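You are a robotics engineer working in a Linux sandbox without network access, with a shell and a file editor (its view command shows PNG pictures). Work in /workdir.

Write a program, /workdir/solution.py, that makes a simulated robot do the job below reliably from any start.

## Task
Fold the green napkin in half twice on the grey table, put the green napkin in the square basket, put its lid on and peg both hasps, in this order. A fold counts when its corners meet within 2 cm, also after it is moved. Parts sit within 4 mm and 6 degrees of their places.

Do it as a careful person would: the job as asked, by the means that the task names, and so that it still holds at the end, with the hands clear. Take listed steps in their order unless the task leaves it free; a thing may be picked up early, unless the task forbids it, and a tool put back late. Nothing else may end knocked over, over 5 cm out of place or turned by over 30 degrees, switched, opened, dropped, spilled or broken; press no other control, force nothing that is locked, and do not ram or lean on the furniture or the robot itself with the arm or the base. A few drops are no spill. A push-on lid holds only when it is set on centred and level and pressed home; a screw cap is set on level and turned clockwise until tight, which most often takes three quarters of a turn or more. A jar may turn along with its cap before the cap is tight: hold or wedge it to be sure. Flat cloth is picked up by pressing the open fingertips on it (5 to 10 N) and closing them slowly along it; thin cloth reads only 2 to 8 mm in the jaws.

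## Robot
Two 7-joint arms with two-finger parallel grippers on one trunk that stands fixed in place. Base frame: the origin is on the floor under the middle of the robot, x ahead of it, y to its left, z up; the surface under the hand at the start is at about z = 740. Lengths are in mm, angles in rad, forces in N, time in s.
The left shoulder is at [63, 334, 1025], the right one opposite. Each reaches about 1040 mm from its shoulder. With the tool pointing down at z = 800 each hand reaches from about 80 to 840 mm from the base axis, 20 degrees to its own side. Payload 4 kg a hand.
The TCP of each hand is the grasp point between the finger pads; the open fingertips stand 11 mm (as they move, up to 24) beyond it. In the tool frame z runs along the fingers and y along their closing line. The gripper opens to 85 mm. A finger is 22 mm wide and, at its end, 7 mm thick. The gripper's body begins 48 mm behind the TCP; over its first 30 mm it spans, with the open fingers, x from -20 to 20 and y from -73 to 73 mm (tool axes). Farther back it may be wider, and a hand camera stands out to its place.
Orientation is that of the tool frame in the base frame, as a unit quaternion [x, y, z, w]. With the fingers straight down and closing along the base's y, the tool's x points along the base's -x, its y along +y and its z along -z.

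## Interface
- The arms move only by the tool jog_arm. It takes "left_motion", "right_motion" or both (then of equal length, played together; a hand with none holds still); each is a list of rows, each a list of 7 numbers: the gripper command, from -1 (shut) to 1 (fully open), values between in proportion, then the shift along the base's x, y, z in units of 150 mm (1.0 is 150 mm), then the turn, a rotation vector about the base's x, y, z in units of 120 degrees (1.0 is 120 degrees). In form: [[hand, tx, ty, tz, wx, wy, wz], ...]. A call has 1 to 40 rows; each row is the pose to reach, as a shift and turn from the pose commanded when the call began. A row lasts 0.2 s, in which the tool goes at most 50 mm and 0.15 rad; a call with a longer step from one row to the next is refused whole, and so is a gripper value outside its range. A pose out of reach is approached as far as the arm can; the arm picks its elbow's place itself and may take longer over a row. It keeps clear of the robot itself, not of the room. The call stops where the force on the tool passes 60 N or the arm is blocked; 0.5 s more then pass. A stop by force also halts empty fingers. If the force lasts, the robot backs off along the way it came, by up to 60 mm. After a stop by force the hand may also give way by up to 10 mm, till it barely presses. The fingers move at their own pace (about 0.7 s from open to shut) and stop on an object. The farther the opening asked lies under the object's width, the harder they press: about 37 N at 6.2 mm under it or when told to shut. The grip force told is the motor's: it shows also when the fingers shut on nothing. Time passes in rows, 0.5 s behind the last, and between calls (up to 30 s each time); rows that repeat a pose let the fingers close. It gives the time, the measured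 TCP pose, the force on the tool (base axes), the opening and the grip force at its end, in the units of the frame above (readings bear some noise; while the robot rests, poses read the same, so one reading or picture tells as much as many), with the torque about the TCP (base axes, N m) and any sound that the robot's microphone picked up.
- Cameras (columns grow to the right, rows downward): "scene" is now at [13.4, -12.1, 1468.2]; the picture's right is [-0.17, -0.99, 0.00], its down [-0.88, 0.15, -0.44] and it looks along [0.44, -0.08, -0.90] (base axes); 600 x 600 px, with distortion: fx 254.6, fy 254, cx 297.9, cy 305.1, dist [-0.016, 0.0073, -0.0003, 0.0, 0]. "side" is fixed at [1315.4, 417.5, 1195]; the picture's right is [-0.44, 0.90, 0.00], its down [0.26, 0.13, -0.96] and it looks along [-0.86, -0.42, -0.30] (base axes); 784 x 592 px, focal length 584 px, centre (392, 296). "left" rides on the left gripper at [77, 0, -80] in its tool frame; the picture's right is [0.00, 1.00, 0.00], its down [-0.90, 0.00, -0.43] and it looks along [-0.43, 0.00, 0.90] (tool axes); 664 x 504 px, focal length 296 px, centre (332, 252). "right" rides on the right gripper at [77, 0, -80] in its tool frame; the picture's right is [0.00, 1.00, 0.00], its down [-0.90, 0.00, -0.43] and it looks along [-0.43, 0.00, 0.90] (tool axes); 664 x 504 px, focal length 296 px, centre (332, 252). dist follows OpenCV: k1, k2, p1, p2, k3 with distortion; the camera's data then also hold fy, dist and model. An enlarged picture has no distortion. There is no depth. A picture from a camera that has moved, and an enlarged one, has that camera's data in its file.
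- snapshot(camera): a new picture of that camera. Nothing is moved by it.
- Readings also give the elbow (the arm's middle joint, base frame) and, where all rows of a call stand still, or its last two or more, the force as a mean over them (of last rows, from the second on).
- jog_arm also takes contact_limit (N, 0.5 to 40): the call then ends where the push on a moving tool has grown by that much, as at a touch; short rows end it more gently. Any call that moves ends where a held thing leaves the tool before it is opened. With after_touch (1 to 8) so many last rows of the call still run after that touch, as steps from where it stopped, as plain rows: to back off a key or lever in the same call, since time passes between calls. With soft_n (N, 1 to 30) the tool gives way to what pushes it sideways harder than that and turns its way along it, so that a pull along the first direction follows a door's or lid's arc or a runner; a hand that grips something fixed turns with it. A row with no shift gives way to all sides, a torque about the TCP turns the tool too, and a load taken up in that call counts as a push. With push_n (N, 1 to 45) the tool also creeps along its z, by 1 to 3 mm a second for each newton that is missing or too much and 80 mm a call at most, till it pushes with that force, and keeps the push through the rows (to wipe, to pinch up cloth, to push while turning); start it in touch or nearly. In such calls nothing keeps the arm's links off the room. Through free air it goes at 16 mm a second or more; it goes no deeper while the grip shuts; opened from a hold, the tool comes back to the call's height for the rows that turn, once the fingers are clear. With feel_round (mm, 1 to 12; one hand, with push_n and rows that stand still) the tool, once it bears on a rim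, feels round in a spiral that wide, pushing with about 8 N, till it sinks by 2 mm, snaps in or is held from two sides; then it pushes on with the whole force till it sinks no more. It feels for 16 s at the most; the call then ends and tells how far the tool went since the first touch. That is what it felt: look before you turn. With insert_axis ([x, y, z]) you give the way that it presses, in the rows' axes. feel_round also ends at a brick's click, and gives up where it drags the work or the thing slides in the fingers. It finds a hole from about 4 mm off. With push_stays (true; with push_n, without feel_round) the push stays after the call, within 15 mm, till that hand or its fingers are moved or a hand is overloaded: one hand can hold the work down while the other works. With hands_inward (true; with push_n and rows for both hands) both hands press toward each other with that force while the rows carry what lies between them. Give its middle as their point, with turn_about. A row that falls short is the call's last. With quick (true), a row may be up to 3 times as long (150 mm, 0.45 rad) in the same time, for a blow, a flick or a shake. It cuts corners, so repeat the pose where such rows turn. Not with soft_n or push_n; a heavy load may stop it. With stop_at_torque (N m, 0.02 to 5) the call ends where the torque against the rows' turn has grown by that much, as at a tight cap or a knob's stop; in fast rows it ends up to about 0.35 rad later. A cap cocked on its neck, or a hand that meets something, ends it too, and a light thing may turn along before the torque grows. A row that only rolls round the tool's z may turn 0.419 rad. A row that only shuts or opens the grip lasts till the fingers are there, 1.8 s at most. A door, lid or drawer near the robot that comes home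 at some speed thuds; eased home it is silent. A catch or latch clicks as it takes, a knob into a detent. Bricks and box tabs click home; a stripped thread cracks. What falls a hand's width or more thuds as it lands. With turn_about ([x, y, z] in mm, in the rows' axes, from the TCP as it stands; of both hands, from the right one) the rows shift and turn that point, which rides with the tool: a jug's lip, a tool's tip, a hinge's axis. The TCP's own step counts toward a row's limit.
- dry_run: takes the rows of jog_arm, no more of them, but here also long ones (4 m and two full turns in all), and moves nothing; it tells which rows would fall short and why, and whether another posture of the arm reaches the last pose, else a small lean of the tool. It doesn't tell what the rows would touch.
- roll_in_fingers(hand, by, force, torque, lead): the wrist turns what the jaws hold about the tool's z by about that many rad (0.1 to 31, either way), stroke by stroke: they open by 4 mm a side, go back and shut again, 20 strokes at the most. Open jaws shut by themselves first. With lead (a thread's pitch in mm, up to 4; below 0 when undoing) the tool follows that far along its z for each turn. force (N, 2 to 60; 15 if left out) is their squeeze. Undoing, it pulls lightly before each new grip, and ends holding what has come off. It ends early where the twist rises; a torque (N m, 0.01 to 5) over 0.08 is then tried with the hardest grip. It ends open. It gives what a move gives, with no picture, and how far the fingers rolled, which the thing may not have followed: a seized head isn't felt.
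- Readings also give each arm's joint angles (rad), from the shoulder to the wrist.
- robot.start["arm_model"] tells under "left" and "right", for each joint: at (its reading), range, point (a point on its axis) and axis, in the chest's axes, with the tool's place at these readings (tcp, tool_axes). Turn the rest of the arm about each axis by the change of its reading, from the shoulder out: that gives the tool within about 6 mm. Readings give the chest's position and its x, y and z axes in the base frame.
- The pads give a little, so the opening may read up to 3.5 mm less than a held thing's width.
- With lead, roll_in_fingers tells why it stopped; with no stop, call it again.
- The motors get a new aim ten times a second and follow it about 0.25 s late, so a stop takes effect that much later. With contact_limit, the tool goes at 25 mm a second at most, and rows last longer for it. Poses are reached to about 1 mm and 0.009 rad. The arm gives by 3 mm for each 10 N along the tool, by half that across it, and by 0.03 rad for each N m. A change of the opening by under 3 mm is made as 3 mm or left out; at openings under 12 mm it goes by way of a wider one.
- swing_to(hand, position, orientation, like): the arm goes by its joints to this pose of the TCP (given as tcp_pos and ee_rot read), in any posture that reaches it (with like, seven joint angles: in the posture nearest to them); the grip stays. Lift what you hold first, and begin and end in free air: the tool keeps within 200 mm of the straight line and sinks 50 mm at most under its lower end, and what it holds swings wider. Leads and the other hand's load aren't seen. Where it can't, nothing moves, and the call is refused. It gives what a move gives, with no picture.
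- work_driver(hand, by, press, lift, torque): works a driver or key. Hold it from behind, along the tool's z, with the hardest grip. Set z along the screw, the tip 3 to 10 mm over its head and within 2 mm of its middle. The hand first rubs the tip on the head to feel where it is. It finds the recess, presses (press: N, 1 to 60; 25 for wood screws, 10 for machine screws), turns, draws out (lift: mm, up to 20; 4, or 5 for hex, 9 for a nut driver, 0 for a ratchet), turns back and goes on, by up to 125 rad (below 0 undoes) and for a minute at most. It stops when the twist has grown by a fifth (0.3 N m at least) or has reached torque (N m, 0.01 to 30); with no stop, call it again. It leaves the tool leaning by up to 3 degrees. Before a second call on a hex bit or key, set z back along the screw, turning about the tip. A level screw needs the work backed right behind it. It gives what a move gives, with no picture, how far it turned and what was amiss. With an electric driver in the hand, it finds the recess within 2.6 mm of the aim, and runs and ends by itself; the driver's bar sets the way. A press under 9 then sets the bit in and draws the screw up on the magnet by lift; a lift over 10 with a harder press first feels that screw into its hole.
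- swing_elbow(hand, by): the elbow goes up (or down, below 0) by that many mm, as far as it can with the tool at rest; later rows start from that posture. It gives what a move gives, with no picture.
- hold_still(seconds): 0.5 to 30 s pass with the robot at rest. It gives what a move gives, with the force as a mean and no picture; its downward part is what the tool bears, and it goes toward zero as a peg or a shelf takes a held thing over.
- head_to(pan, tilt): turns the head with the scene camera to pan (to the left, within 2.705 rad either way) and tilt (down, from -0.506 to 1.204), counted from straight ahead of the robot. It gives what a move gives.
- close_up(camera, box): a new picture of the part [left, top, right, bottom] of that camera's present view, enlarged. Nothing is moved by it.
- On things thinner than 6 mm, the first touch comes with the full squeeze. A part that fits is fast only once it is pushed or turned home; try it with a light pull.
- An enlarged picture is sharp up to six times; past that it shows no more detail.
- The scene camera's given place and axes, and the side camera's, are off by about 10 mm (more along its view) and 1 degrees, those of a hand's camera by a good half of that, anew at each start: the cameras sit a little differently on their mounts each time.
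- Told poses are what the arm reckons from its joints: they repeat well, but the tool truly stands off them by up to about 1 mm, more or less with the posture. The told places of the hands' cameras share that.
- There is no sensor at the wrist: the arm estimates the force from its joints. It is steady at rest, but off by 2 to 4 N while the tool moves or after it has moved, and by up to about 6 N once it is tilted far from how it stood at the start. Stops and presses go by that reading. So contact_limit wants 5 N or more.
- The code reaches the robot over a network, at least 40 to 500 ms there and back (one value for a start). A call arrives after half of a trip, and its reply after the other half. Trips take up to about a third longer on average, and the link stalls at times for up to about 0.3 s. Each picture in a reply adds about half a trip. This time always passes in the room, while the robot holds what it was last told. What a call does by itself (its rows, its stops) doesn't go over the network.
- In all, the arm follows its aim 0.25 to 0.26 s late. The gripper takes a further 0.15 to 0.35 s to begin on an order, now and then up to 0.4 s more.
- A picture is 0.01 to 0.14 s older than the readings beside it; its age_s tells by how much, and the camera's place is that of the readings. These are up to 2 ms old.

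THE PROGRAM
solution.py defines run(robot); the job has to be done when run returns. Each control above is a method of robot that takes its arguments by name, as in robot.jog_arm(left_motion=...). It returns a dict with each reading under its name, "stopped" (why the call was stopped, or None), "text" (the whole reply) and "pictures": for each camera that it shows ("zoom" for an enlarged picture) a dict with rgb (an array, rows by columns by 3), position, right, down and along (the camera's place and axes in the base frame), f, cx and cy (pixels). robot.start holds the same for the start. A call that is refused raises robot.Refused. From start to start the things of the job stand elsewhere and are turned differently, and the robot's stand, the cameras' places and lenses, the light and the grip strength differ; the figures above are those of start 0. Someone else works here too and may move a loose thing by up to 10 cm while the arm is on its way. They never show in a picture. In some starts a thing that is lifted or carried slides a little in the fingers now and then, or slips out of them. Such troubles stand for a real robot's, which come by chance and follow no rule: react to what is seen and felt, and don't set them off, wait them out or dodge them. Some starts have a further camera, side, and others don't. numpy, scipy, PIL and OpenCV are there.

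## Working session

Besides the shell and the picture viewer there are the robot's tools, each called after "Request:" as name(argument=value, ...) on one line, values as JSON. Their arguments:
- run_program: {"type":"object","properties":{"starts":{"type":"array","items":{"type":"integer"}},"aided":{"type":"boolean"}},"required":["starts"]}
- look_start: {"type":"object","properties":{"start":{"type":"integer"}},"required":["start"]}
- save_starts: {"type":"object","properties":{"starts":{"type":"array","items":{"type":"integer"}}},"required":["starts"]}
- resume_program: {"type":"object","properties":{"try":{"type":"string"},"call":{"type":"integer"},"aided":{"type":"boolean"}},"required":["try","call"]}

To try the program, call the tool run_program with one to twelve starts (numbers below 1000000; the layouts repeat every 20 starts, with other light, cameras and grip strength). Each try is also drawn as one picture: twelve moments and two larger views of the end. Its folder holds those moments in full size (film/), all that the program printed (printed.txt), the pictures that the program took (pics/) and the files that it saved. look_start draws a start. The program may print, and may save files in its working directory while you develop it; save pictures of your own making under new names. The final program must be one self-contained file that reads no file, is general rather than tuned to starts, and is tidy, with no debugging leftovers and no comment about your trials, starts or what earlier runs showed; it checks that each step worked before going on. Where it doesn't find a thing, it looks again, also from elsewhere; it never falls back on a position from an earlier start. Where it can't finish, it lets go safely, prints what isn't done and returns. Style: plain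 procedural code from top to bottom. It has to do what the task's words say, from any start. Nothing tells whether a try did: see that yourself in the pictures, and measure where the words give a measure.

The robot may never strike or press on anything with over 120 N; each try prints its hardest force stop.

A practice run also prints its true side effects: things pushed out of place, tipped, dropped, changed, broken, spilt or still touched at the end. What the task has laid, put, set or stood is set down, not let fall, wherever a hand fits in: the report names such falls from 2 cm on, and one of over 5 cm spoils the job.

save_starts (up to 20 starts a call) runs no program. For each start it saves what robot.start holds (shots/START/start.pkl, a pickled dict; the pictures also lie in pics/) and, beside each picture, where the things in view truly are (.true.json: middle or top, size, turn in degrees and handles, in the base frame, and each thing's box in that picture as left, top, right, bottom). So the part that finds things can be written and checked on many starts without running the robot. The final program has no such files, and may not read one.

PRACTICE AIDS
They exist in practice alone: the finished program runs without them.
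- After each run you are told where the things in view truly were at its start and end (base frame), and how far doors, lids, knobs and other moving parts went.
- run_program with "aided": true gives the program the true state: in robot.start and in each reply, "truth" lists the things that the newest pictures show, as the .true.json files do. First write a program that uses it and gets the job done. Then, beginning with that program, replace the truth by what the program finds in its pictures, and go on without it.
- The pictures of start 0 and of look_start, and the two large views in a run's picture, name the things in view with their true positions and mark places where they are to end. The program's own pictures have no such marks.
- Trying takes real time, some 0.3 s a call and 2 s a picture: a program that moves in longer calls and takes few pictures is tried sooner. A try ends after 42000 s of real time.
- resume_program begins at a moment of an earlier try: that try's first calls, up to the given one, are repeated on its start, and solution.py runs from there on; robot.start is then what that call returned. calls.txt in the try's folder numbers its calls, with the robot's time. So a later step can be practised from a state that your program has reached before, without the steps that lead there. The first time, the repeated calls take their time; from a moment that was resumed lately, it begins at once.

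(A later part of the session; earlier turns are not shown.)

```bash
cd /workdir && cat src/cloth5.py
```

```text
NAPKIN = 358.0
VIEW = 330

def photo(robot, hand, tag=''):
    return corrected(snap(robot, hand, tag=tag), camera_error[hand])

def square(centre, yaw, long, wide):
    return np.array([centre + a * long / 2 * unit(yaw) + b * wide / 2 * unit(yaw + np.pi / 2) for a, b in ((1, 1), (1, -1), (-1, -1), (-1, 1))])

def paint(shape, polygons):
    mask = np.zeros(shape, np.uint8)
    for p in polygons:
        cv2.fillConvexPoly(mask, cv2.convexHull(np.round(np.asarray(p)[:, ::-1]).astype(np.int32)), 1)
    return mask

def disc(radius):
    return cv2.getStructuringElement(cv2.MORPH_ELLIPSE, (2 * radius + 1, 2 * radius + 1))

def outlines(things):
    return [square(c, yaw, *size) for c, yaw in things for size in ((236, 236), (304, 44))]

def tints(view):
    """Red and blue against green, with the table's grey as 1."""
    rgb = cv2.GaussianBlur(view.astype(np.float32), (0, 0), 1) + 3
    red, blue = rgb[..., 0] / rgb[..., 1], rgb[..., 2] / rgb[..., 1]
    grey = (rgb[..., 1] > 70) & (np.abs(red - 0.93) < 0.2) & (np.abs(blue - 1.05) < 0.2)
    return red / np.median(red[grey]), blue / np.median(blue[grey]), rgb[..., 1]

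def cloth_in(pic, centre, things):
    red, blue, light = tints(top_view(pic, centre, VIEW))
    coloured = (np.minimum(red, blue) < 0.68) & (blue < 0.93) & (light > 20)
    hidden = [np.r_[p, on_plane(pic, project(pic, np.c_[p, np.full(4, top)]), TABLE_Z)] for thing, top in things for p in outlines([thing])]
    coloured &= cv2.dilate(paint(red.shape, [p - centre + VIEW for p in hidden]), disc(3)) == 0
    green = cv2.morphologyEx((coloured & (red < 0.8)).astype(np.uint8), cv2.MORPH_OPEN, disc(1))
    return coloured & (cv2.dilate(green, disc(26)) > 0)

def survey(robot, y, things, tag='top'):
    centre = np.array([480.0, y])
    move(robot, **{h: [(at(centre + (0, SIDE[h] * 130), 1050), tool(SIDE[h] * np.pi / 2), 50)] for h in HANDS})
    left, right = (cloth_in(photo(robot, h, tag), centre, things) for h in HANDS)
    mask = cv2.morphologyEx(np.c_[right[:, :VIEW], left[:, VIEW:]].astype(np.uint8), cv2.MORPH_OPEN, disc(1))
    rim = max(cv2.findContours(mask, cv2.RETR_EXTERNAL, cv2.CHAIN_APPROX_NONE)[0], key=cv2.contourArea)
    return rim[:, 0, ::-1] + centre - VIEW

def area(rim):
    return cv2.contourArea(rim.astype(np.float32))

def raster(rim, origin, yaw, size, polygons=()):
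    """The outline filled in, rows along yaw, with origin in the middle."""
    axes = np.array([unit(yaw), unit(yaw + np.pi / 2)]).T
    mask = np.zeros((2 * size + 1, 2 * size + 1), np.uint8)
    cv2.fillPoly(mask, [np.round(((rim - origin) @ axes + size)[:, ::-1]).astype(np.int32)], 1)
    return mask, paint(mask.shape, [(p - origin) @ axes + size for p in polygons]), axes

def pose(hand, tip, yaw, lean=(0, 0)):
    """The pose with the shut fingertips at tip, leaning further only as far as the arm's reach needs."""
    wrist = tip - (TIP + 309.5) * tool(yaw, lean).apply(UP) - SHOULDER[hand]
    away = unit(heading(wrist)) * (1 if np.linalg.norm(wrist) < 500 else -1)
    for extra in np.arange(0, 1.2, 0.03):
        rot = tool(yaw, lean + extra * away)
        if reaches(hand, tip - TIP * rot.apply(UP), rot):
            break
    return tip - TIP * rot.apply(UP), rot

def tip_of(hand):
    return where(hand) + TIP * facing(hand).apply(UP)

def hold_between(left, right, inward=()):
    """Two fingertip places as their middle, span and line (from right to left)."""
    return dict(middle=(left + right) / 2, span=np.linalg.norm(left - right), line=nearest(heading(left - right), np.pi / 2, 2 * np.pi), inward=inward, hands=HANDS)

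def pair(hold, z, lean=(0, 0), width=None, **changes):
    hold = dict(dict(splay=0.03, across=False), **{**hold, **changes})
    along = unit(hold["line"])
    yaw = {h: hold["line"] + (-np.pi / 2 if hold["across"] else np.pi * ((h == "right") != (h in hold["inward"]))) for h in HANDS}
    return {h: pose(h, at(hold["middle"] + SIDE[h] * hold["span"] / 2 * along, z), yaw[h], lean + SIDE[h] * hold["splay"] * along) + (width,) for h in hold["hands"]}

def carry(robot, poses, **options):
    return move(robot, regardless=True, **{h: [p[h] for p in poses] for h in poses[0]}, **options)

def bring(robot, hold, z, middle, line, top):
    """Lifts the held cloth from z to top while it turns and goes to its new place."""
    steps = [dict(middle=hold["middle"] + s * (middle - hold["middle"]), line=hold["line"] + s * (line - hold["line"])) for s in (0.25, 0.5, 0.75, 1)]
    reply = carry(robot, [pair(hold, z + (top - z) * rise, **step) for step, rise in zip(steps, (0.4, 0.75, 1, 1))])
    hold.update(steps[-1])
    return reply

def stroke(robot, hold, rows, **options):
    """Both hands alike: rows of a shift from where they stand and an opening."""
    return play(robot, {h: [(where(h) + shift, facing(h), width) for shift, width in rows] for h in hold["hands"]}, regardless=True, **options)

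def pinch(robot, hold, width, direct=False, plough=(0, 0), lean=(0, 0), push=9):
    """Presses the open fingertips on the cloth, gathers a ridge between them and takes hold of it."""
    shorter = 57.15 - np.sqrt(57.15 ** 2 - (width / 2 - 5) ** 2)
    if carry(robot, [pair(hold, 830, lean, width), pair(hold, TABLE_Z + 4 - shorter + width / 2 * np.linalg.norm(lean), lean, width)])["stopped"]:
        return False
    widths = np.r_[[width] * 4, np.linspace(width, 14, int((width - 14) / 6) + 1), [7, 0, 0, 0] if direct else []]
    stroke(robot, hold, [(at(plough, 0) * (width - max(w, 4)) / 2, w) for w in widths], push_n=push); rep('gathered')
    hold["middle"] = hold["middle"] + np.array(plough) * (width - max(widths[-1], 4)) / 2
    if not direct:
        stroke(robot, hold, [(8 * UP, 17)])
        stroke(robot, hold, [(0 * UP, 0)])
    if max(map(gap, hold["hands"])) > 9:
        note(robot.hold_still(seconds=1))
    rep('PINCH')
    return min(map(gap, hold["hands"])) > 1.3

def let_go(robot, hold):
    move(robot, **{h: [(at(where(h), TABLE_Z + TIP + 18), tool(heading(facing(h).apply([1, 0, 0])))), (None, None, 50), (None,), (at(where(h), 880),)] for h in hold["hands"]})

def inside(rim, point):
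    return cv2.pointPolygonTest(rim.astype(np.float32), tuple(map(float, point)), True)

def sides_of(rim, last_way):
    """Pairs of the outline's tips with the way out across them, the likeliest edge of the napkin first."""
    tips = cv2.approxPolyDP(cv2.convexHull(rim.astype(np.float32)), 8, True)[:, 0]
    sides = []
    for i, j in zip(*np.triu_indices(len(tips), 1)):
        a, b = sorted((tips[i], tips[j]), key=lambda p: -p[1])
        length = np.linalg.norm(a - b)
        way = unit(heading(a - b) + np.pi / 2)
        way *= np.sign(way @ (a - rim.mean(0)))
        bulge = ((rim - a) @ way).max()
        dent = -min(0, *(inside(rim, p) for p in np.linspace(a, b, 12)))
        crooked = [np.mean([abs(inside(rim, tip - s * way)) for s in (25, 50, 75, 100, 125)]) for tip in (a, b)]
        score = min(length, NAPKIN - 20) - 1.2 * bulge - 0.6 * dent - 1.5 * np.minimum(crooked, 25).sum() + DICE.normal(0, 6)
        score = a @ unit(0.95) + b @ unit(-0.95) if last_way is None else score - 70 * (way @ last_way > 0.8)
        if 150 < length < NAPKIN + 25:
            sides.append((score, a, b, way, max(crooked) + bulge < 14))
    return [side[1:] for side in sorted(sides, key=lambda side: -side[0])]

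def pinch_spots(rim, line, footprint, things, near):
    """For each hand the places that it reaches with both fingers on the cloth and clear of other things."""
    mask, blocked, axes = raster(rim, rim.mean(0), line, 300, outlines(things))
    fits = cv2.erode(mask, np.ones(footprint, np.uint8)) > cv2.dilate(blocked, np.ones((51, 125), np.uint8))
    spots = rim.mean(0) + (np.argwhere(fits) - 300) @ axes.T
    return {h: spots[(spots[:, 0] > near + 32) & (np.abs(np.linalg.norm(spots - SHOULDER[h][:2], axis=1) - 488) < 224)] for h in HANDS}

def closest(points, to):
    return points[np.argmin(np.linalg.norm(points - to, axis=1))] if len(points) else np.full(2, np.inf)

def edge_hold(rim, last_way, things, near):
    """Where to pinch the two ends of an edge, and whether that edge will face ahead or back."""
    for a, b, way, clean in sides_of(rim, last_way):
        spots = pinch_spots(rim, heading(a - b), (27, 75) if clean else (17, 65), things, near)
        for tips in sorted([(a, b), (b, a)], key=lambda t: (t[1] - t[0]) @ (0.6 * np.sign(way[1]), 1)):
            found = [closest(spots[h], tip) for h, tip in zip(HANDS, tips)]
            if np.linalg.norm(np.subtract(found, tips), axis=1).max() < 105:
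                hold = hold_between(*found)
                hold["inward"] = [h for h, p in zip(HANDS, found) if np.pi / 2 + SIDE[h] * (hold["line"] - np.pi / 2 - bearing(h, p)) > 2.7]
                if hold["span"] > (190 if hold["inward"] else 130) and np.sin(hold["line"]) > -0.35:
                    return hold, np.sign(way @ unit(hold["line"] - np.pi / 2))
    return None, 0

def tip_hold(rim, things, near, deep=False):
    """Where one hand can pinch an outlying tip of the cloth, or the top layer alone."""
    spots = pinch_spots(rim, np.pi / 2, (71, 111) if deep else (17, 65), things, near)
    way = unit(DICE.uniform(-np.pi, np.pi))
    if deep:
        tips = cv2.approxPolyDP(cv2.convexHull(rim.astype(np.float32)), 15, True)[:, 0]
        i = np.argmax(np.linalg.norm(tips - np.roll(tips, 1, 0), axis=1))
        way = unit(heading(tips[i] - tips[i - 1]) + np.pi / 2)
        way *= np.sign(way @ (rim.mean(0) - tips[i]))
    for hand in HANDS[::1 if rim.mean(0)[1] + 100 * way[1] > 0 else -1]:
        if len(spots[hand]):
            spot = spots[hand][np.argmax(spots[hand] @ way)]
            return dict(middle=spot, span=0, line=np.pi / 2, inward=(), hands=(hand,)), np.sign(way[0])
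    return None, 0

def spread(robot, hold, ahead, lane, near):
    """Lifts the napkin by an edge, pulls that taut and draws it out flat on the table."""
    log('HOLD', {k: np.round(v, 2).tolist() if k not in ('inward', 'hands') else v for k, v in hold.items()}, ahead)
    for idle in set(HANDS) - set(hold["hands"]):
        move(robot, **{idle: [(np.array([480, lane + SIDE[idle] * 350, 1050]),)]})
    if not pinch(robot, hold, 50):
        let_go(robot, hold)
        return False
    start, end = (235, 635) if ahead > 0 else (max(near + 495, 780), max(near + 95, 355))
    hold["span"] *= 0.98
    carry(robot, [pair(hold, 800)])
    bring(robot, hold, 800, np.array([start, lane]), np.pi / 2, 1090); rep('up')
    if hold["hands"] == HANDS:
        carry(robot, [pair(hold, 1090, span=345)], contact_limit=5); rep('stretch')
        hold["span"] = np.linalg.norm(tip_of("left") - tip_of("right")) - 5; log('span %.0f' % hold['span'])
    dwell(robot, hold['hands'][0])
    path = ((start + ahead * 45, 1055), (start + ahead * 125, 1010), (end, 770), (end, 760), (end - ahead * 18, 745))
    carry(robot, [pair(hold, z, middle=np.array([x, lane])) for x, z in path], speed=200); rep('laid')
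    rows = [(0, 0)] * 3 + [(w / 2, w) for w in (14, 23, 32, 41, 50)] + [(40, 50), (55, 50), (70, 50)]
    stroke(robot, hold, [(np.array([ahead * x, 0, 0]), w) for x, w in rows], push_n=6)
    stroke(robot, hold, [(25 * UP, 50), (60 * UP, 50)])
    return True

def dwell(robot, hand):
    for n in range(V['dwell'] + 1):
        snap(robot, hand, tag='air'); c = C()
        if c[3, 2] > 850: return
        log('AIR', n, (c[3] - c[2]).round(), (c[3] - c[0]).round(), np.linalg.norm(c[3] - c[[2, 0]], axis=1).round(), np.linalg.norm(c[1] - c[[2, 0]], axis=1).round())
        if n < V['dwell']: note(robot.hold_still(seconds=3))

def edge_line(rim, a, b):
    """A point and the direction of the rim's straight edge that runs from near a to near b."""
    along = (b - a) / np.linalg.norm(b - a)
    d = rim - a
    near = rim[(d @ along > 25) & ((rim - b) @ along < -25) & (np.abs(d @ [-along[1], along[0]]) < 25)]
    if len(near) < 20:
        return a, along
    vx, vy, x, y = cv2.fitLine(near.astype(np.float32), cv2.DIST_HUBER, 1, 0.01, 0.01).ravel()
    return np.array([x, y]), np.array([vx, vy])

def crossing(a, b):
    return a[0] + a[1] * np.linalg.solve(np.c_[a[1], -b[1]], b[0] - a[0])[0]

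def corners_of(rim):
    """The corners of the four-sided outline: far left, far right, near right, near left."""
    centre, size, angle = cv2.minAreaRect(rim.astype(np.float32))
    yaw = nearest(np.radians(angle), 0, np.pi / 2)
    box = square(np.array(centre), yaw, *(size if abs(np.cos(yaw - np.radians(angle))) > 0.5 else size[::-1]))
    edges = [edge_line(rim, box[i - 1], box[i]) for i in range(4)]
    return np.array([crossing(edges[i], edges[(i + 1) % 4]) for i in range(4)])

def misfit(rim, long, wide):
    """How far the outline is from a rectangle of this size: in its sides' lengths, along them and at its corners."""
    c = corners_of(rim)
    sizes = np.linalg.norm(c - np.roll(c, 1, 0), axis=1) - (long, wide, long, wide)
    stray = max(abs(inside(rim, p)) for i in range(4) for p in np.linspace(c[i - 1], c[i], 21)[3:-3])
    ears = [-inside(rim, p) for p in c]
    log('MISFIT', sizes.round(), 'stray %.1f' % stray, 'ears', np.round(ears), 'area %.3f' % (area(rim) / long / wide), c.round().tolist())
    return np.abs(sizes).max(), stray, max(ears)

def ears_of(rim):
    """For each corner how much of it is turned under, its tip as it would lie and the way in from there."""
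    c = corners_of(rim)
    ears = []
    for i in range(4):
        ways = [unit(heading(c[j] - c[i])) for j in (i - 1, (i + 1) % 4)]
        tip = crossing(*(edge_line(rim, c[i], c[i] + 115 * way) for way in ways))
        ears.append((-inside(rim, tip), tip, heading(ways[0] + ways[1])))
    log('EARS', [round(e[0]) for e in ears])
    return ears

def turn_out(robot, size, tip, way, lane):
    """Raises a ridge along the diagonal behind a tucked corner, which lets it spring open, and smooths it again."""
    hand = "left" if tip[1] > lane else "right"
    back, width = V['fix'][V['fixes'] % len(V['fix'])]; V['fixes'] += 1
    hold = dict(middle=tip + (2 * max(size, 12) + back) * unit(way), span=0, line=nearest(way, bearing(hand, tip), np.pi), inward=("right",), hands=(hand,), splay=0)
    pinch(robot, hold, width, direct=True)
    carry(robot, [pair(hold, 785)])
    for n in range(3):
        snap(robot, hand, tag='fix'); log('FIX', back, width, (C()[3] - tip_of(hand)).round(), np.linalg.norm(C()[3] - tip_of(hand)).round())
        if n < 2: note(robot.hold_still(seconds=2))
    carry(robot, [pair(hold, 745)])
    stroke(robot, hold, [(0 * UP, w) for w in (0, 0, 0, 14, 23, 32, 41, width, width)], push_n=6)
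    move(robot, **{hand: [(where(hand) + 60 * UP,), (at((480, lane + SIDE[hand] * 130), 950),)]})

def middle_hold(corners, insets, inward=()):
    left, right = (corners[0] + corners[3]) / 2, (corners[1] + corners[2]) / 2
    along = unit(heading(left - right))
    return hold_between(left - insets[0] * along, right + insets[1] * along, inward)

def set_free(robot, hands):
    back = {h: where(h) - 45 * facing(h).apply(UP) for h in hands}
    move(robot, speed=120, **{h: [(None, None, 22), (None,), (back[h],), pose(h, tip_of(h) - 45 * facing(h).apply(UP) + 50 * UP, heading(facing(h).apply([1, 0, 0])))] for h in hands})

def lay(robot, hold, end, line, way, run, top, tag):
    """Lifts till the layers hang together and draws them out on the table."""
    see(robot, tag + 'shut')
    carry(robot, [pair(hold, 770), pair(hold, 840)])
    bring(robot, hold, 840, end - run * way, line, top)
    hold['span'] += 2
    see(robot, tag + 'hang')
    path = ((run - 25, top - 52, 0), (run - 90, top - 62, 0.1), (100, 825, 0.27), (0, 753, 0.45))
    carry(robot, [pair(hold, z, lean * way, middle=end - back * way) for back, z, lean in path], speed=200); see(robot, tag + 'laid')

def roll(robot, hand, centre, out, into, radius, tilt, angles, sign=1):
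    """Carries the held end of the crease round its middle, over the cloth."""
    out, into = at(out, 0), at(into, 0)
    rows = []
    for a in angles:
        ray, level = (np.cos(a) * out + np.sin(a) * (np.cos(t) * into + np.sin(t) * UP) for t in (tilt, min(tilt, 0.7)))
        down = 0.48 * into - UP
        down -= (down @ level) * level
        down /= np.linalg.norm(down)
        rot = Rotation.from_matrix(np.c_[sign * level, np.cross(down, sign * level), down])
        tip = at(centre, 786) + radius * ray + 33 * down
        rows.append((tip - TIP * down, rot))
    return move(robot, regardless=True, speed=V.get('speed', 200), **{hand: rows})

def scoop(robot, hold, inward, depth, rise, follow):
    """The inner finger pins the layers while the outer one raises their fold against it."""
    hand, widest = hold["hands"][0], depth + 12
    def rows(width):
        tilt = np.arcsin(min(0.3, rise / max(width, 1)))
        shorter = 57.15 - np.sqrt(57.15 ** 2 - (width / 2 - 5) ** 2)
        z = TABLE_Z + (width / 2 + 7) * np.sin(tilt) - shorter * np.cos(tilt)
        return pair(hold, z, -tilt * inward, middle=hold["middle"] + (depth - follow * (widest - width) / 2 - width / 2 * np.cos(tilt) + shorter * np.sin(tilt)) * inward)[hand]
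    first = rows(widest)
    if carry(robot, [{hand: (first[0] + z * UP, first[1], widest)} for z in (80, 40, 4)])["stopped"]:
        return False
    see(robot, 'Tdown')
    widths = np.r_[[widest] * 4, np.linspace(widest, 8, int((widest - 8) / 4) + 1), 4, 0, 0, 0]
    play(robot, {hand: [(rows(max(w, 4))[0] - first[0] + where(hand), rows(max(w, 4))[1], ahead) for w, ahead in zip(widths, np.r_[widths[1:], 0])]}, regardless=True, push_n=8)
    hold["middle"] = tip_of(hand)[:2]
    if gap(hand) > 9:
        note(robot.hold_still(seconds=1))
    rep('SCOOP')
    return gap(hand) > 1.3

def haul(robot, hold, basket, length, top):
    """Draws the packet by its fold over the basket's wall and lays it on the bottom."""
    centre, way = basket[0], unit(nearest(basket[1], -np.pi / 2, np.pi / 2))
    start, gate = hold["middle"], centre - 150 * way
    reach = np.linalg.norm(gate - start)
    knots = np.array([start, start + reach / 3 * unit(hold["line"] - np.pi / 2), gate - reach / 3 * way, gate])
    rows = []
    for s in np.linspace(0, 1, 7)[1:]:
        middle = np.array([(1 - s) ** 3, 3 * s * (1 - s) ** 2, 3 * s * s * (1 - s), s ** 3]) @ knots
        ahead = np.array([(1 - s) ** 2, 2 * s * (1 - s), s * s]) @ np.diff(knots, axis=0)
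        rows.append(pair(hold, 741 + (top - 741) * min(1, s + 0.2), middle=middle, line=heading(ahead) + np.pi / 2))
    hold["line"] = heading(way) + np.pi / 2
    see(robot, 'Tshut')
    carry(robot, rows, speed=150); move(robot, left=[(at(centre - 150 * way + (-20, 220), 950), tool(0, (0, 0.8)))]); see(robot, 'Tgate', 'left')
    carry(robot, [pair(hold, z, middle=centre + d * way) for d, z in ((-85, top), (-45, 790))], speed=120); see(robot, 'Trim', 'left')
    carry(robot, [pair(hold, z, middle=centre + d * way) for d, z in ((0, 765), (length - 80, 753))], speed=120); see(robot, 'Tin', 'left')
    stroke(robot, hold, [(at(way * w / 2, 0), w) for w in (14, 20, 24, 24, 24)] + [(at(way * 12, z), 24) for z in (25, 50, 80, 120)])
```

```bash
cd /workdir && cat src/dbg.py src/chain3.py src/exp19.py
```

```text
LAYOUTS = {0: [413, -354, 1079, 376, 18, 1059], 1: [478, -259, 996, 441, 132, 1071], 2: [470, -561, 1019, 376, 0, 1042], 3: [498, -382, 1021, 535, 97, 1003], 4: [519, -430, 1044, 454, 75, 1024], 5: [508, -530, 1034, 376, 10, 992], 6: [480, -518, 1078, 374, 41, 1059], 7: [492, -569, 1017, 376, -10, 1035], 8: [461, -473, 1084, 375, 21, 1009], 9: [420, -345, 1087, 541, 48, 1092], 10: [500, -373, 1010, 455, 67, 1073], 11: [472, -270, 1027, 520, 159, 1024], 12: [496, -223, 1001, 525, 142, 1033], 13: [472, -344, 1054, 375, 28, 1035], 14: [469, -370, 1079, 376, 27, 1017], 15: [434, -327, 1078, 376, 18, 1005], 16: [490, -236, 993, 502, 209, 1035], 17: [462, -286, 1014, 436, 146, 1094], 18: [486, -243, 1025, 436, 145, 1094], 19: [407, -477, 1099, 543, -27, 1060]}
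LOG = open('log.txt', 'w')
def log(*a):
    print(*a, file=LOG, flush=True)
def layout_of(robot):
    v = np.array(list(robot.start['right_tcp_pos']) + list(robot.start['left_tcp_pos']))
    return min(LAYOUTS, key=lambda k: np.abs(v - LAYOUTS[k]).sum())
def P(*a): return np.array(a, float)
def tr(reply=None, name="green napkin"):
    for t in (reply or now).get('truth', []):
        if t['name'] == name: return t
def rep(tag, hands=HANDS):
    log(tag, 't=%.1f' % now['t'], 'wall=%.0f' % (time.time() - T0), ' | '.join('%s %s F%s w%.1f g%.0f q3 %.1f q7 %.1f' % (h[0], now[h+'_tcp_pos'], np.round(now[h+'_contact_force']).astype(int).tolist(), now[h+'_gripper_width'], now[h+'_grasp_force'], now[h+'_joint angles'][2], now[h+'_joint angles'][6]) for h in hands))
def trs(name): return [t for t in now.get('truth', []) if t['name'] == name]
T0 = time.time()
NPIC = [0]
def snap(robot, cam, box=None, tag=''):
    import pickle
    r = note(robot.close_up(camera=cam, box=box) if box else robot.snapshot(camera=cam))
    t = tr(r)
    pic = r['pictures']['zoom' if box else cam]
    NPIC[0] += 1
    name = 'p%02d_%s_%s' % (NPIC[0], cam, tag)
    cv2.imwrite(name + '.jpg', pic['rgb'][..., ::-1], [1, 96])
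    pickle.dump(({k: v for k, v in pic.items() if k != 'rgb'}, dict(now)), open(name + '.pkl', 'wb'))
    log('   ', name, *([np.array(t['own_corners'], int).tolist(), t['lies_open'], t['top_z']] if t else []))
    return pic
V = {}
DICE = np.random.default_rng(1)
def C():
    return np.array(tr()['own_corners'])
def see(robot, tag, cam='right', hands=HANDS):
    snap(robot, cam, tag=tag)
    log('##', tag, 't=%.0f' % now['t'], ' '.join('%.1f/%.0f' % (gap(h), now[h + '_grasp_force']) for h in hands), C().round().astype(int).tolist() if tr() else None, tr() and tr()['top_z'])
def pose_of(name):
    t = tr(name=name); return P(*t['centre'][:2]), np.radians(t['yaw'] + 90)
def to_flat(robot, limit, fix_ears):
    k = V['k']
    for h in HANDS: camera_error[h] = np.array(CALS[k][h])
    lid = pose_of('plaited lid'); basket = pose_of('plaited basket'); nap = P(*tr()['centre'][:2]); pegs = [t['centre'] for t in trs('basket peg')]
    near = tr(name='grey table')['top'][0] - 345
    for h in HANDS:
        stand(robot, h, P(480, SIDE[h] * 260, 1090), tool(0, (-0.2, 0)))
    lane = max([p[:, 1].max() for p in outlines([basket])] + [p[1] + 30 for p in pegs]) + 215
    for attempt in range(3):
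        snap(robot, 'left'); lid = pose_of('plaited lid')
        park = P(max(lid[0][0], 420), lane + 180 + 35 + 118)
        turn = nearest(-lid[1], 0, np.pi)
        if np.linalg.norm(lid[0] - park) < 10 and abs(turn) < 0.1: break
        move(robot, left=[(at(lid[0], 860), tool(-turn / 2 + 0.3), 60)]); snap(robot, 'left', tag='knob'); lid = pose_of('plaited lid')
        move(robot, left=[(at(lid[0], 830),), (at(lid[0], 781),), (None, None, 0)])
        move(robot, left=[(at(lid[0], 795),), (at(park, 795),), (None, tool(turn / 2 + 0.3))]); move(robot, left=[(at(park, 778),)], contact_limit=6)
        move(robot, left=[(None, None, 60), (at(where('left'), 900),)])
    snap(robot, 'right'); basket = pose_of('plaited basket')
    things = [(lid, 752), (basket, 800)]
    V.update(lane=lane, near=near, things=things, basket=basket)
    y, ahead, fixes, areas = nap[1], 0, 0, []
    for it in range(14):
        rim = survey(robot, y, things)
        misfit(rim, NAPKIN, NAPKIN)
        c = corners_of(rim)
        sizes = np.linalg.norm(c - np.roll(c, 1, 0), axis=1) - NAPKIN
        stray = max(abs(inside(rim, p)) for i in range(4) for p in np.linspace(c[i - 1], c[i], 21)[3:-3])
        if ahead and np.abs(sizes[1::2]).max() < 20 and np.abs(sizes[::2]).max() < 29 and stray < 9:
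            ears = [e for e in ears_of(rim) if e[0] > 8.5]
            log('TRUE', np.linalg.norm(C() - np.roll(C(), 1, 0), axis=1).round())
            if not ears or fixes >= 3 or now['t'] > limit: break
            fixes += 1
            for ear in ears: turn_out(robot, *ear, lane)
            continue
        if now['t'] > limit + 30: return
        areas.append(area(rim) / NAPKIN ** 2)
        hold = None
        if len(areas) >= 3 and max(areas[-3:]) < 0.56 and min(areas[-2:]) > 0.36:
            hold, way = tip_hold(rim, [lid, basket], near, True); areas = []; log('DEEP')
        if not hold: hold, way = edge_hold(rim, P(ahead, 0) if ahead or it > 1 else None, [lid, basket], near)
        if not hold: hold, way = tip_hold(rim, [lid, basket], near)
        if not hold: log('NO HOLD'); continue
        if V['flip'] and not ahead: way = -way
        if spread(robot, hold, way, lane, near): y, fixes, ahead = lane, 0, way
    else: return
    for held, free in ((0, 3), (1, 2)) if ahead > 0 else ((3, 0), (2, 1)):
        c[held] = c[free] + NAPKIN * unit(heading(c[held] - c[free]))
    return c
def watch(robot, hand, xy, side):
    move(robot, **{hand: [(at(xy + P(-20, side * 360), 960), tool(0, (0, side * 0.55)), 85)]})
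def run(robot):
    note(robot.start); V['k'] = layout_of(robot); v = STARTS.index(V['k'])
    V.update(flip=v % 2, dwell=0 if v % 2 else 3, fix=[(30, 44), (20, 50), (45, 50)], fixes=v // 2, scoop=[(35, 0, 0), (48, 0, 0), (40, 5, 0), (50, 0, 1)][v // 3], top=[825, 845, 830][v % 3], tilt=[0.35, 0.55][v // 2 % 2])
    log('layout', V)
    c = to_flat(robot, 190, True)
    if c is None: return
    lane, things = V['lane'], V['things']
    hold, end, line, way = middle_hold(c, (19, 19)), P(480, lane), np.pi / 2, P(-1, 0)
    if not pinch(robot, hold, 52): return
    snap(robot, 'left', tag='1shutL')
    lay(robot, hold, end, line, way, 260, 930, '1'); snap(robot, 'left', tag='1laidL')
    centre, out, radius = end + 20 * way, -unit(line), hold['span'] / 2
    set_free(robot, ['left'])
    watch(robot, 'left', centre - 90 * way, 1)
    see(robot, 'FOLD1', 'left')
    roll(robot, 'right', centre, out, -way, radius, V['tilt'], np.linspace(0, np.pi, 25)[1:]); see(robot, 'ROLL%02d' % (V['tilt'] * 10), 'left'); snap(robot, 'right', tag='own')
    set_free(robot, ['right'])
    move(robot, right=[(at(where('right') - (0, 70, 0), 900),)])
    rim = survey(robot, lane + 85, things, 'fold2'); see(robot, 'FOLD2'); misfit(rim, NAPKIN / 2, NAPKIN / 2)
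    if area(rim) > 1.7 * 179 ** 2: return
    c = corners_of(rim)
    hold = dict(middle=(c[1] + c[2]) / 2, span=0, line=heading(c[1] - c[2]), inward=('right',), hands=('right',), splay=0)
    move(robot, left=[(P(540, lane + 260, 980), tool(0, (0, 0.8)), 85)])
    inward = unit(hold['line'] + np.pi / 2)
    if not scoop(robot, hold, inward, *V['scoop']): return
    length = ((c[0] + c[3]) / 2 - (c[1] + c[2]) / 2) @ inward - V['scoop'][0]
    haul(robot, hold, V['basket'], length, V['top'])
    move(robot, right=[(at(V['basket'][0] - (60, 0), 980), tool(0), 85)]); see(robot, 'END')
STARTS = [0, 1, 3, 4, 6, 8, 9, 10, 12, 13, 16, 19]
```

```bash
cd /workdir && cat tools/sum3.py; for s in 0 8 13 16 1 3 6; do echo "== $s"; grep -E '^##' runs/033_start$s/log.txt | cut -c1-160; done
```

```text
import re,sys,json,glob,numpy as np
run=sys.argv[1]; part=sys.argv[2]
J=lambda a:str(np.round(a).astype(int).tolist()).replace(' ','').replace('],[',' ').replace('[','').replace(']','')
for s in sys.argv[3:] or sorted((d.split('start')[1] for d in glob.glob(f'/workdir/runs/{run}_start*')),key=int):
    L=open(f'/workdir/runs/{run}_start{s}/log.txt').read().split('\n'); out=[]; order=None; folding=False
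    for i,l in enumerate(L):
        if l.startswith('layout'): print('==',s,re.sub(r"['{} ]",'',l[7:])[:150] if 'v' in part else '',end=' ')
        if l.startswith('## 1shut'): folding=True
        if 'f' in part and not folding:
            if l.startswith('MISFIT'): out.append(re.search(r'area 0?([\d.]+)',l)[1][:-1])
            if l.startswith('EARS'): out.append('E'+l[5:].replace(' ',''))
            if l.startswith('TRUE'): out.append('T'+re.sub(r'[ .]+',',',l[6:-2].strip()))
            if l.startswith('AIR'): out.append('a'+'/'.join(re.findall(r'\d+',re.findall(r'\[[^\]]*\]',l)[2])))
            if l.startswith('FIX'): out.append('x'+l.split()[-1][:-2])
            if l.startswith(('DEEP','NO HOLD')): out.append(l)
            if l.startswith('PINCH'): out.append('p'+'/'.join(re.findall(r' w([\d.]+)',l)))
        m=re.match(r'## (\w+) t=(\d+) (\S+ \S+) (\[\[.*\]\]) (\S+)',l)
        if m and 't' in part:
            c=np.array(json.loads(m[4]),float); t=m[1]
            d=np.linalg.norm(c[:,None]-c,axis=2)
            if t=='1shut':
                far=np.argsort(-c[:,0])[:2]; nr=np.argsort(-c[:,0])[2:]
                order=[far[np.argmax(c[far,1])],nr[np.argmax(c[nr,1])],nr[np.argmin(c[nr,1])],far[np.argmin(c[far,1])]]
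                order=[order[1],order[0],order[3],order[2]]; out.append('order'+J(order))
            elif t=='FOLD1': out.append('F1 %s %s'%(J((c[order[1]]-c[order[0]])[:2]),J((c[order[2]]-c[order[3]])[:2])))
            elif t[0]!='1': out.append('\n     %-6s %3.0f [%s] %s top%d'%(t,d.max(),J((c[order]-c[order[0]])[1:]),m[3] if t[0]=='T' else '',float(m[5])-740))
        if ('stopped' in l and 'as was asked' not in l and 'left the tool' not in l) or ('SHORT' in l and float(re.search(r'\[\s*(\S+)',l)[1])>12): out.append('!'+l[:70])
    print(' '.join(out))
== 0
## 1shut t=129 2.1/37 2.1/37 [[348, -145, 742], [658, -130, 741], [640, 226, 741], [339, 209, 741]] 760.0
## 1hang t=133 2.1/36 2.1/37 [[732, -157, 770], [741, -154, 772], [742, 200, 772], [732, 194, 780]] 946.0
## 1laid t=136 2.1/37 2.1/37 [[636, -157, 741], [636, -158, 742], [634, 195, 758], [620, 188, 755]] 768.0
## FOLD1 t=143 84.9/0 2.1/37 [[636, -157, 741], [636, -158, 742], [635, 194, 758], [620, 188, 755]] 768.0
## ROLL03 t=149 84.9/0 2.1/37 [[629, 204, 746], [618, 211, 743], [628, 204, 743], [626, 202, 742]] 771.0
## FOLD2 t=159 49.9/0 49.9/0 [[629, 204, 746], [618, 211, 743], [628, 204, 743], [627, 202, 742]] 760.0
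## Tdown t=166 85.1/0 46.7/0 [[629, 204, 746], [618, 211, 743], [628, 203, 743], [626, 202, 742]] 759.0
## Tshut t=171 85.1/0 2.8/11 [[630, 207, 745], [618, 220, 743], [628, 212, 743], [626, 211, 742]] 775.0
## Tgate t=175 85.1/0 2.3/11 [[602, -91, 745], [585, -66, 743], [595, -74, 744], [593, -75, 743]] 842.0
## Trim t=177 84.9/0 2.3/11 [[604, -168, 757], [585, -155, 741], [597, -161, 741], [595, -163, 741]] 821.0
## Tin t=179 85.1/0 2.3/11 [[628, -239, 749], [609, -215, 750], [618, -215, 749], [617, -216, 748]] 785.0
## END t=183 84.9/0 84.9/0 [[628, -243, 749], [609, -219, 750], [619, -219, 749], [617, -220, 748]] 771.0
== 8
## 1shut t=200 2.0/38 2.0/38 [[306, -120, 741], [336, 215, 741], [629, 228, 741], [618, -125, 741]] 761.0
## 1hang t=205 2.0/38 2.0/38 [[735, -156, 770], [750, 186, 777], [758, 198, 767], [744, -150, 770]] 945.0
## 1laid t=208 2.0/37 2.0/38 [[633, -160, 741], [638, 195, 746], [640, 199, 748], [638, -153, 741]] 766.0
## FOLD1 t=216 84.8/0 2.0/38 [[633, -160, 741], [638, 195, 746], [640, 199, 748], [638, -153, 741]] 765.0
## ROLL03 t=223 84.8/0 2.0/38 [[635, 204, 742], [630, 202, 741], [631, 206, 742], [621, 207, 742]] 769.0
## FOLD2 t=234 50.0/0 50.0/0 [[634, 204, 742], [630, 202, 741], [631, 206, 742], [622, 207, 742]] 757.0
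## Tdown t=243 84.8/0 60.0/0 [[634, 204, 742], [630, 202, 741], [631, 206, 742], [622, 207, 742]] 757.0
## Tshut t=249 84.8/0 8.4/30 [[636, 204, 742], [632, 203, 741], [633, 207, 742], [624, 208, 743]] 767.0
## Tgate t=256 84.8/0 3.6/11 [[605, -99, 742], [598, -84, 741], [599, -80, 743], [584, -81, 746]] 855.0
## Trim t=259 84.8/0 3.6/11 [[591, -192, 764], [578, -167, 746], [582, -181, 742], [565, -182, 743]] 826.0
## Tin t=261 84.8/0 4.0/13 [[578, -252, 748], [565, -226, 767], [574, -228, 751], [556, -228, 753]] 790.0
## END t=266 84.8/0 85.2/0 [[579, -256, 748], [564, -226, 766], [574, -230, 751], [555, -230, 753]] 771.0
== 13
## 1shut t=160 2.1/28 2.1/27 [[351, -115, 741], [343, 239, 741], [650, 240, 758], [659, -108, 751]] 759.0
## 1hang t=165 2.1/28 2.1/28 [[732, -116, 767], [733, 236, 765], [758, 234, 776], [745, -113, 771]] 944.0
## 1laid t=169 2.1/28 2.1/28 [[638, -114, 741], [639, 240, 741], [633, 236, 759], [635, -110, 752]] 766.0
## FOLD1 t=176 85.3/0 2.1/28 [[638, -114, 741], [639, 239, 741], [633, 236, 759], [635, -110, 752]] 765.0
## ROLL03 t=183 85.3/0 2.1/28 [[631, 239, 743], [625, 249, 741], [624, 249, 742], [623, 242, 743]] 768.0
## FOLD2 t=195 50.4/0 49.9/0 [[631, 239, 743], [625, 249, 741], [624, 249, 742], [623, 242, 743]] 758.0
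## Tdown t=203 85.3/0 61.9/0 [[631, 239, 743], [625, 249, 741], [624, 249, 742], [623, 242, 743]] 758.0
## Tshut t=215 85.3/0 6.0/20 [[634, 210, 744], [629, 229, 741], [628, 229, 742], [624, 221, 743]] 780.0
## Tgate t=221 85.3/0 3.1/28 [[685, -60, 744], [682, -39, 741], [681, -39, 743], [673, -48, 743]] 853.0
## Trim t=223 85.3/0 3.1/28 [[693, -151, 788], [686, -158, 754], [688, -153, 764], [682, -157, 774]] 826.0
## Tin t=225 85.3/0 3.1/28 [[666, -284, 753], [664, -261, 761], [667, -264, 761], [661, -270, 762]] 790.0
## END t=230 85.3/0 85.3/0 [[666, -287, 753], [663, -265, 760], [667, -268, 761], [660, -274, 762]] 778.0
== 16
## 1shut t=157 2.0/36 2.0/36 [[320, 309, 741], [322, -44, 741], [635, -39, 743], [632, 308, 741]] 762.0
## 1hang t=161 2.0/36 2.0/36 [[723, 309, 768], [726, -41, 768], [736, -42, 772], [727, 301, 768]] 944.0
## 1laid t=164 2.0/36 2.0/36 [[639, 312, 741], [640, -44, 741], [640, -41, 745], [640, 306, 741]] 765.0
## FOLD1 t=170 85.1/0 2.0/36 [[639, 312, 741], [640, -44, 741], [640, -41, 745], [640, 306, 741]] 764.0
## ROLL05 t=177 85.1/0 2.0/35 [[635, 314, 741], [630, 310, 747], [622, 325, 741], [635, 313, 742]] 767.0
## FOLD2 t=187 49.9/0 49.9/0 [[635, 314, 741], [631, 310, 747], [622, 325, 741], [635, 313, 742]] 765.0
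## Tdown t=194 85.1/0 62.0/0 [[635, 314, 741], [631, 311, 747], [622, 325, 741], [635, 313, 742]] 766.0
## Tshut t=201 85.1/0 2.9/36 [[632, 302, 741], [629, 293, 746], [618, 311, 741], [632, 300, 742]] 775.0
## Tgate t=207 85.1/0 2.9/35 [[621, 11, 741], [618, 0, 747], [610, 19, 742], [621, 8, 742]] 870.0
## Trim t=209 85.1/0 2.9/36 [[621, -78, 744], [624, -60, 776], [614, -62, 753], [621, -75, 755]] 824.0
## Tin t=211 85.1/0 2.9/36 [[624, -111, 746], [623, -129, 752], [614, -112, 747], [622, -116, 747]] 787.0
## END t=216 85.1/0 85.1/0 [[623, -119, 746], [622, -137, 752], [613, -120, 747], [622, -124, 747]] 781.0
== 1
## 1shut t=112 2.1/29 2.1/29 [[694, 254, 741], [710, -99, 741], [395, -119, 741], [384, 232, 743]] 758.0
## 1hang t=118 2.1/29 2.1/29 [[732, 251, 766], [725, -99, 768], [719, -110, 771], [726, 239, 765]] 945.0
## 1laid t=123 2.1/29 2.1/29 [[639, 252, 741], [640, -102, 741], [636, -110, 741], [640, 239, 741]] 766.0
## FOLD1 t=131 85.2/0 2.1/28 [[639, 252, 741], [640, -102, 741], [636, -110, 741], [640, 239, 741]] 766.0
## ROLL03 t=138 85.2/0 2.1/29 [[638, 252, 741], [624, 259, 741], [633, 263, 741], [640, 240, 741]] 768.0
## FOLD2 t=150 50.1/0 50.1/0 [[638, 252, 741], [624, 259, 741], [632, 263, 741], [640, 240, 741]] 758.0
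## Tdown t=159 85.2/0 47.1/0 [[638, 252, 741], [624, 259, 741], [632, 263, 741], [640, 240, 741]] 758.0
## Tshut t=164 85.2/0 2.4/29 [[642, 257, 741], [628, 264, 742], [638, 261, 743], [643, 244, 741]] 765.0
## Tgate t=171 85.2/0 2.4/29 [[614, -24, 741], [600, -18, 743], [630, -39, 742], [616, -37, 741]] 862.0
## Trim t=173 85.2/0 2.4/29 [[623, -99, 741], [607, -95, 741], [640, -105, 758], [621, -101, 741]] 816.0
## Tin t=176 85.2/0 2.4/29 [[625, -160, 746], [611, -157, 748], [651, -178, 746], [624, -159, 746]] 775.0
## END t=182 85.2/0 84.9/0 [[625, -161, 746], [611, -157, 748], [651, -178, 746], [623, -159, 746]] 771.0
== 3
## 1shut t=159 1.9/35 1.9/35 [[314, 249, 741], [311, -104, 741], [627, -111, 741], [618, 241, 741]] 759.0
## 1hang t=164 1.9/36 1.9/36 [[739, 249, 768], [718, -100, 767], [729, -101, 776], [738, 240, 781]] 944.0
## 1laid t=168 1.9/36 1.9/36 [[637, 250, 741], [640, -104, 741], [637, -108, 741], [639, 240, 741]] 767.0
## FOLD1 t=175 85.1/0 1.9/35 [[637, 250, 741], [640, -104, 741], [637, -108, 741], [639, 240, 741]] 767.0
## ROLL05 t=182 85.1/0 1.9/36 [[633, 254, 741], [630, 235, 751], [616, 254, 762], [631, 249, 742]] 768.0
## FOLD2 t=192 50.3/0 50.0/0 [[633, 254, 741], [631, 235, 751], [616, 253, 762], [631, 249, 742]] 764.0
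## Tdown t=200 85.1/0 46.6/0 [[633, 254, 741], [631, 235, 751], [616, 254, 762], [631, 249, 742]] 764.0
## Tshut t=204 85.1/0 4.1/5 [[631, 256, 741], [629, 238, 751], [614, 255, 761], [629, 251, 742]] 780.0
## Tgate t=209 85.1/0 2.2/36 [[577, -18, 741], [572, -36, 750], [560, -17, 761], [574, -22, 742]] 842.0
## Trim t=211 85.1/0 2.2/35 [[576, -106, 741], [574, -110, 764], [559, -95, 751], [577, -111, 743]] 812.0
## Tin t=213 85.1/0 2.2/36 [[583, -166, 746], [587, -191, 755], [573, -177, 766], [587, -175, 746]] 777.0
## END t=218 85.1/0 85.1/0 [[584, -168, 746], [587, -193, 755], [574, -179, 766], [587, -177, 746]] 777.0
== 6
## 1shut t=141 2.0/43 2.0/30 [[375, -150, 742], [641, -156, 742], [680, 199, 741], [363, 201, 741]] 770.0
## 1hang t=145 2.0/42 2.0/30 [[729, -148, 775], [761, -150, 801], [729, 196, 769], [716, 199, 774]] 948.0
## 1laid t=149 2.0/43 2.0/29 [[624, -151, 741], [607, -160, 744], [638, 195, 746], [634, 198, 746]] 770.0
## FOLD1 t=156 85.1/0 2.0/30 [[624, -151, 741], [607, -160, 744], [638, 195, 747], [633, 198, 747]] 768.0
## ROLL03 t=162 85.1/0 2.0/30 [[628, 205, 745], [597, 219, 741], [636, 197, 743], [633, 200, 742]] 783.0
## FOLD2 t=173 50.4/0 50.0/0 [[628, 205, 745], [597, 219, 741], [636, 197, 743], [633, 199, 743]] 774.0
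## Tdown t=180 85.1/0 59.9/0 [[627, 205, 745], [597, 219, 741], [636, 197, 743], [633, 199, 743]] 774.0
## Tshut t=186 85.1/0 4.0/8 [[623, 210, 745], [593, 222, 741], [633, 201, 742], [630, 203, 742]] 777.0
## Tgate t=190 85.1/0 3.2/7 [[563, -98, 745], [532, -79, 741], [573, -100, 743], [568, -89, 748]] 872.0
## Trim t=192 85.1/0 3.2/6 [[568, -162, 774], [537, -165, 751], [576, -166, 768], [565, -154, 747]] 822.0
## Tin t=194 85.1/0 3.6/7 [[574, -228, 755], [540, -211, 747], [581, -225, 747], [567, -200, 754]] 787.0
## END t=199 85.1/0 85.1/0 [[574, -233, 755], [541, -215, 747], [582, -230, 747], [568, -205, 754]] 780.0
```

```bash
cd /workdir && ls runs/033_start0 runs/033_start0/film; cat tools/mont.py
```

```text
runs/033_start0:
calls.txt
film
film.png
log.txt
p01_left_.jpg
p01_left_.pkl
p02_left_knob.jpg
p02_left_knob.pkl
p03_left_.jpg
p03_left_.pkl
p04_right_.jpg
p04_right_.pkl
p05_left_top.jpg
p05_left_top.pkl
p06_right_top.jpg
p06_right_top.pkl
p07_left_air.jpg
p07_left_air.pkl
p08_left_top.jpg
p08_left_top.pkl
p09_right_top.jpg
p09_right_top.pkl
p10_left_air.jpg
p10_left_air.pkl
p11_left_top.jpg
p11_left_top.pkl
p12_right_top.jpg
p12_right_top.pkl
p13_left_fix.jpg
p13_left_fix.pkl
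p14_left_fix.jpg
p14_left_fix.pkl
p15_left_fix.jpg
p15_left_fix.pkl
p16_left_top.jpg
p16_left_top.pkl
p17_right_top.jpg
p17_right_top.pkl
p18_left_1shutL.jpg
p18_left_1shutL.pkl
p19_right_1shut.jpg
p19_right_1shut.pkl
p20_right_1hang.jpg
p20_right_1hang.pkl
p21_right_1laid.jpg
p21_right_1laid.pkl
p22_left_1laidL.jpg
p22_left_1laidL.pkl
p23_left_FOLD1.jpg
p23_left_FOLD1.pkl
p24_left_ROLL03.jpg
p24_left_ROLL03.pkl
p25_right_own.jpg
p25_right_own.pkl
p26_left_fold2.jpg
p26_left_fold2.pkl
p27_right_fold2.jpg
p27_right_fold2.pkl
p28_right_FOLD2.jpg
p28_right_FOLD2.pkl
p29_right_Tdown.jpg
p29_right_Tdown.pkl
p30_right_Tshut.jpg
p30_right_Tshut.pkl
p31_left_Tgate.jpg
p31_left_Tgate.pkl
p32_left_Trim.jpg
p32_left_Trim.pkl
p33_left_Tin.jpg
p33_left_Tin.pkl
p34_right_END.jpg
p34_right_END.pkl
pics
printed.txt
solution.py

runs/033_start0/film:
00_0s.png
01_17s.png
02_31s.png
03_48s.png
04_61s.png
05_79s.png
06_100s.png
07_114s.png
08_127s.png
09_148s.png
10_166s.png
11_183s.png
import sys,cv2,numpy as np
def mont(ims,cols,w=None,labels=None):
    ims=[cv2.imread(i) if isinstance(i,str) else i for i in ims]
    ims=[i if i.ndim==3 else cv2.cvtColor(i,cv2.COLOR_GRAY2BGR) for i in ims]
    if w: ims=[cv2.resize(i,(w,int(i.shape[0]*w/i.shape[1])),interpolation=cv2.INTER_AREA if w<i.shape[1] else cv2.INTER_CUBIC) for i in ims]
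    H=max(i.shape[0] for i in ims);W=max(i.shape[1] for i in ims)
    rows=(len(ims)+cols-1)//cols
    o=np.zeros((rows*H,cols*W,3),np.uint8)
    for k,i in enumerate(ims):
        y,x=k//cols*H,k%cols*W
        o[y:y+i.shape[0],x:x+i.shape[1]]=i
        if labels: 
            cv2.putText(o,str(labels[k]),(x+4,y+16),0,.5,(0,0,0),3);cv2.putText(o,str(labels[k]),(x+4,y+16),0,.5,(255,255,255),1)
    return o
if __name__=='__main__':
    out,cols,w=sys.argv[1],int(sys.argv[2]),int(sys.argv[3])
    fs=sys.argv[4:]
    cv2.imwrite(out,mont(fs,cols,w,[f[-32:] for f in fs]))
```

```bash
cd /workdir && for s in 0 13; do python tools/mont.py v/t$s.png 3 600 runs/033_start$s/p*_left_fold2.jpg runs/033_start$s/p*Tshut.jpg runs/033_start$s/p*Tgate.jpg runs/033_start$s/p*Trim.jpg runs/033_start$s/p*Tin.jpg runs/033_start$s/p*END.jpg; done
```

```text
(no output)
```

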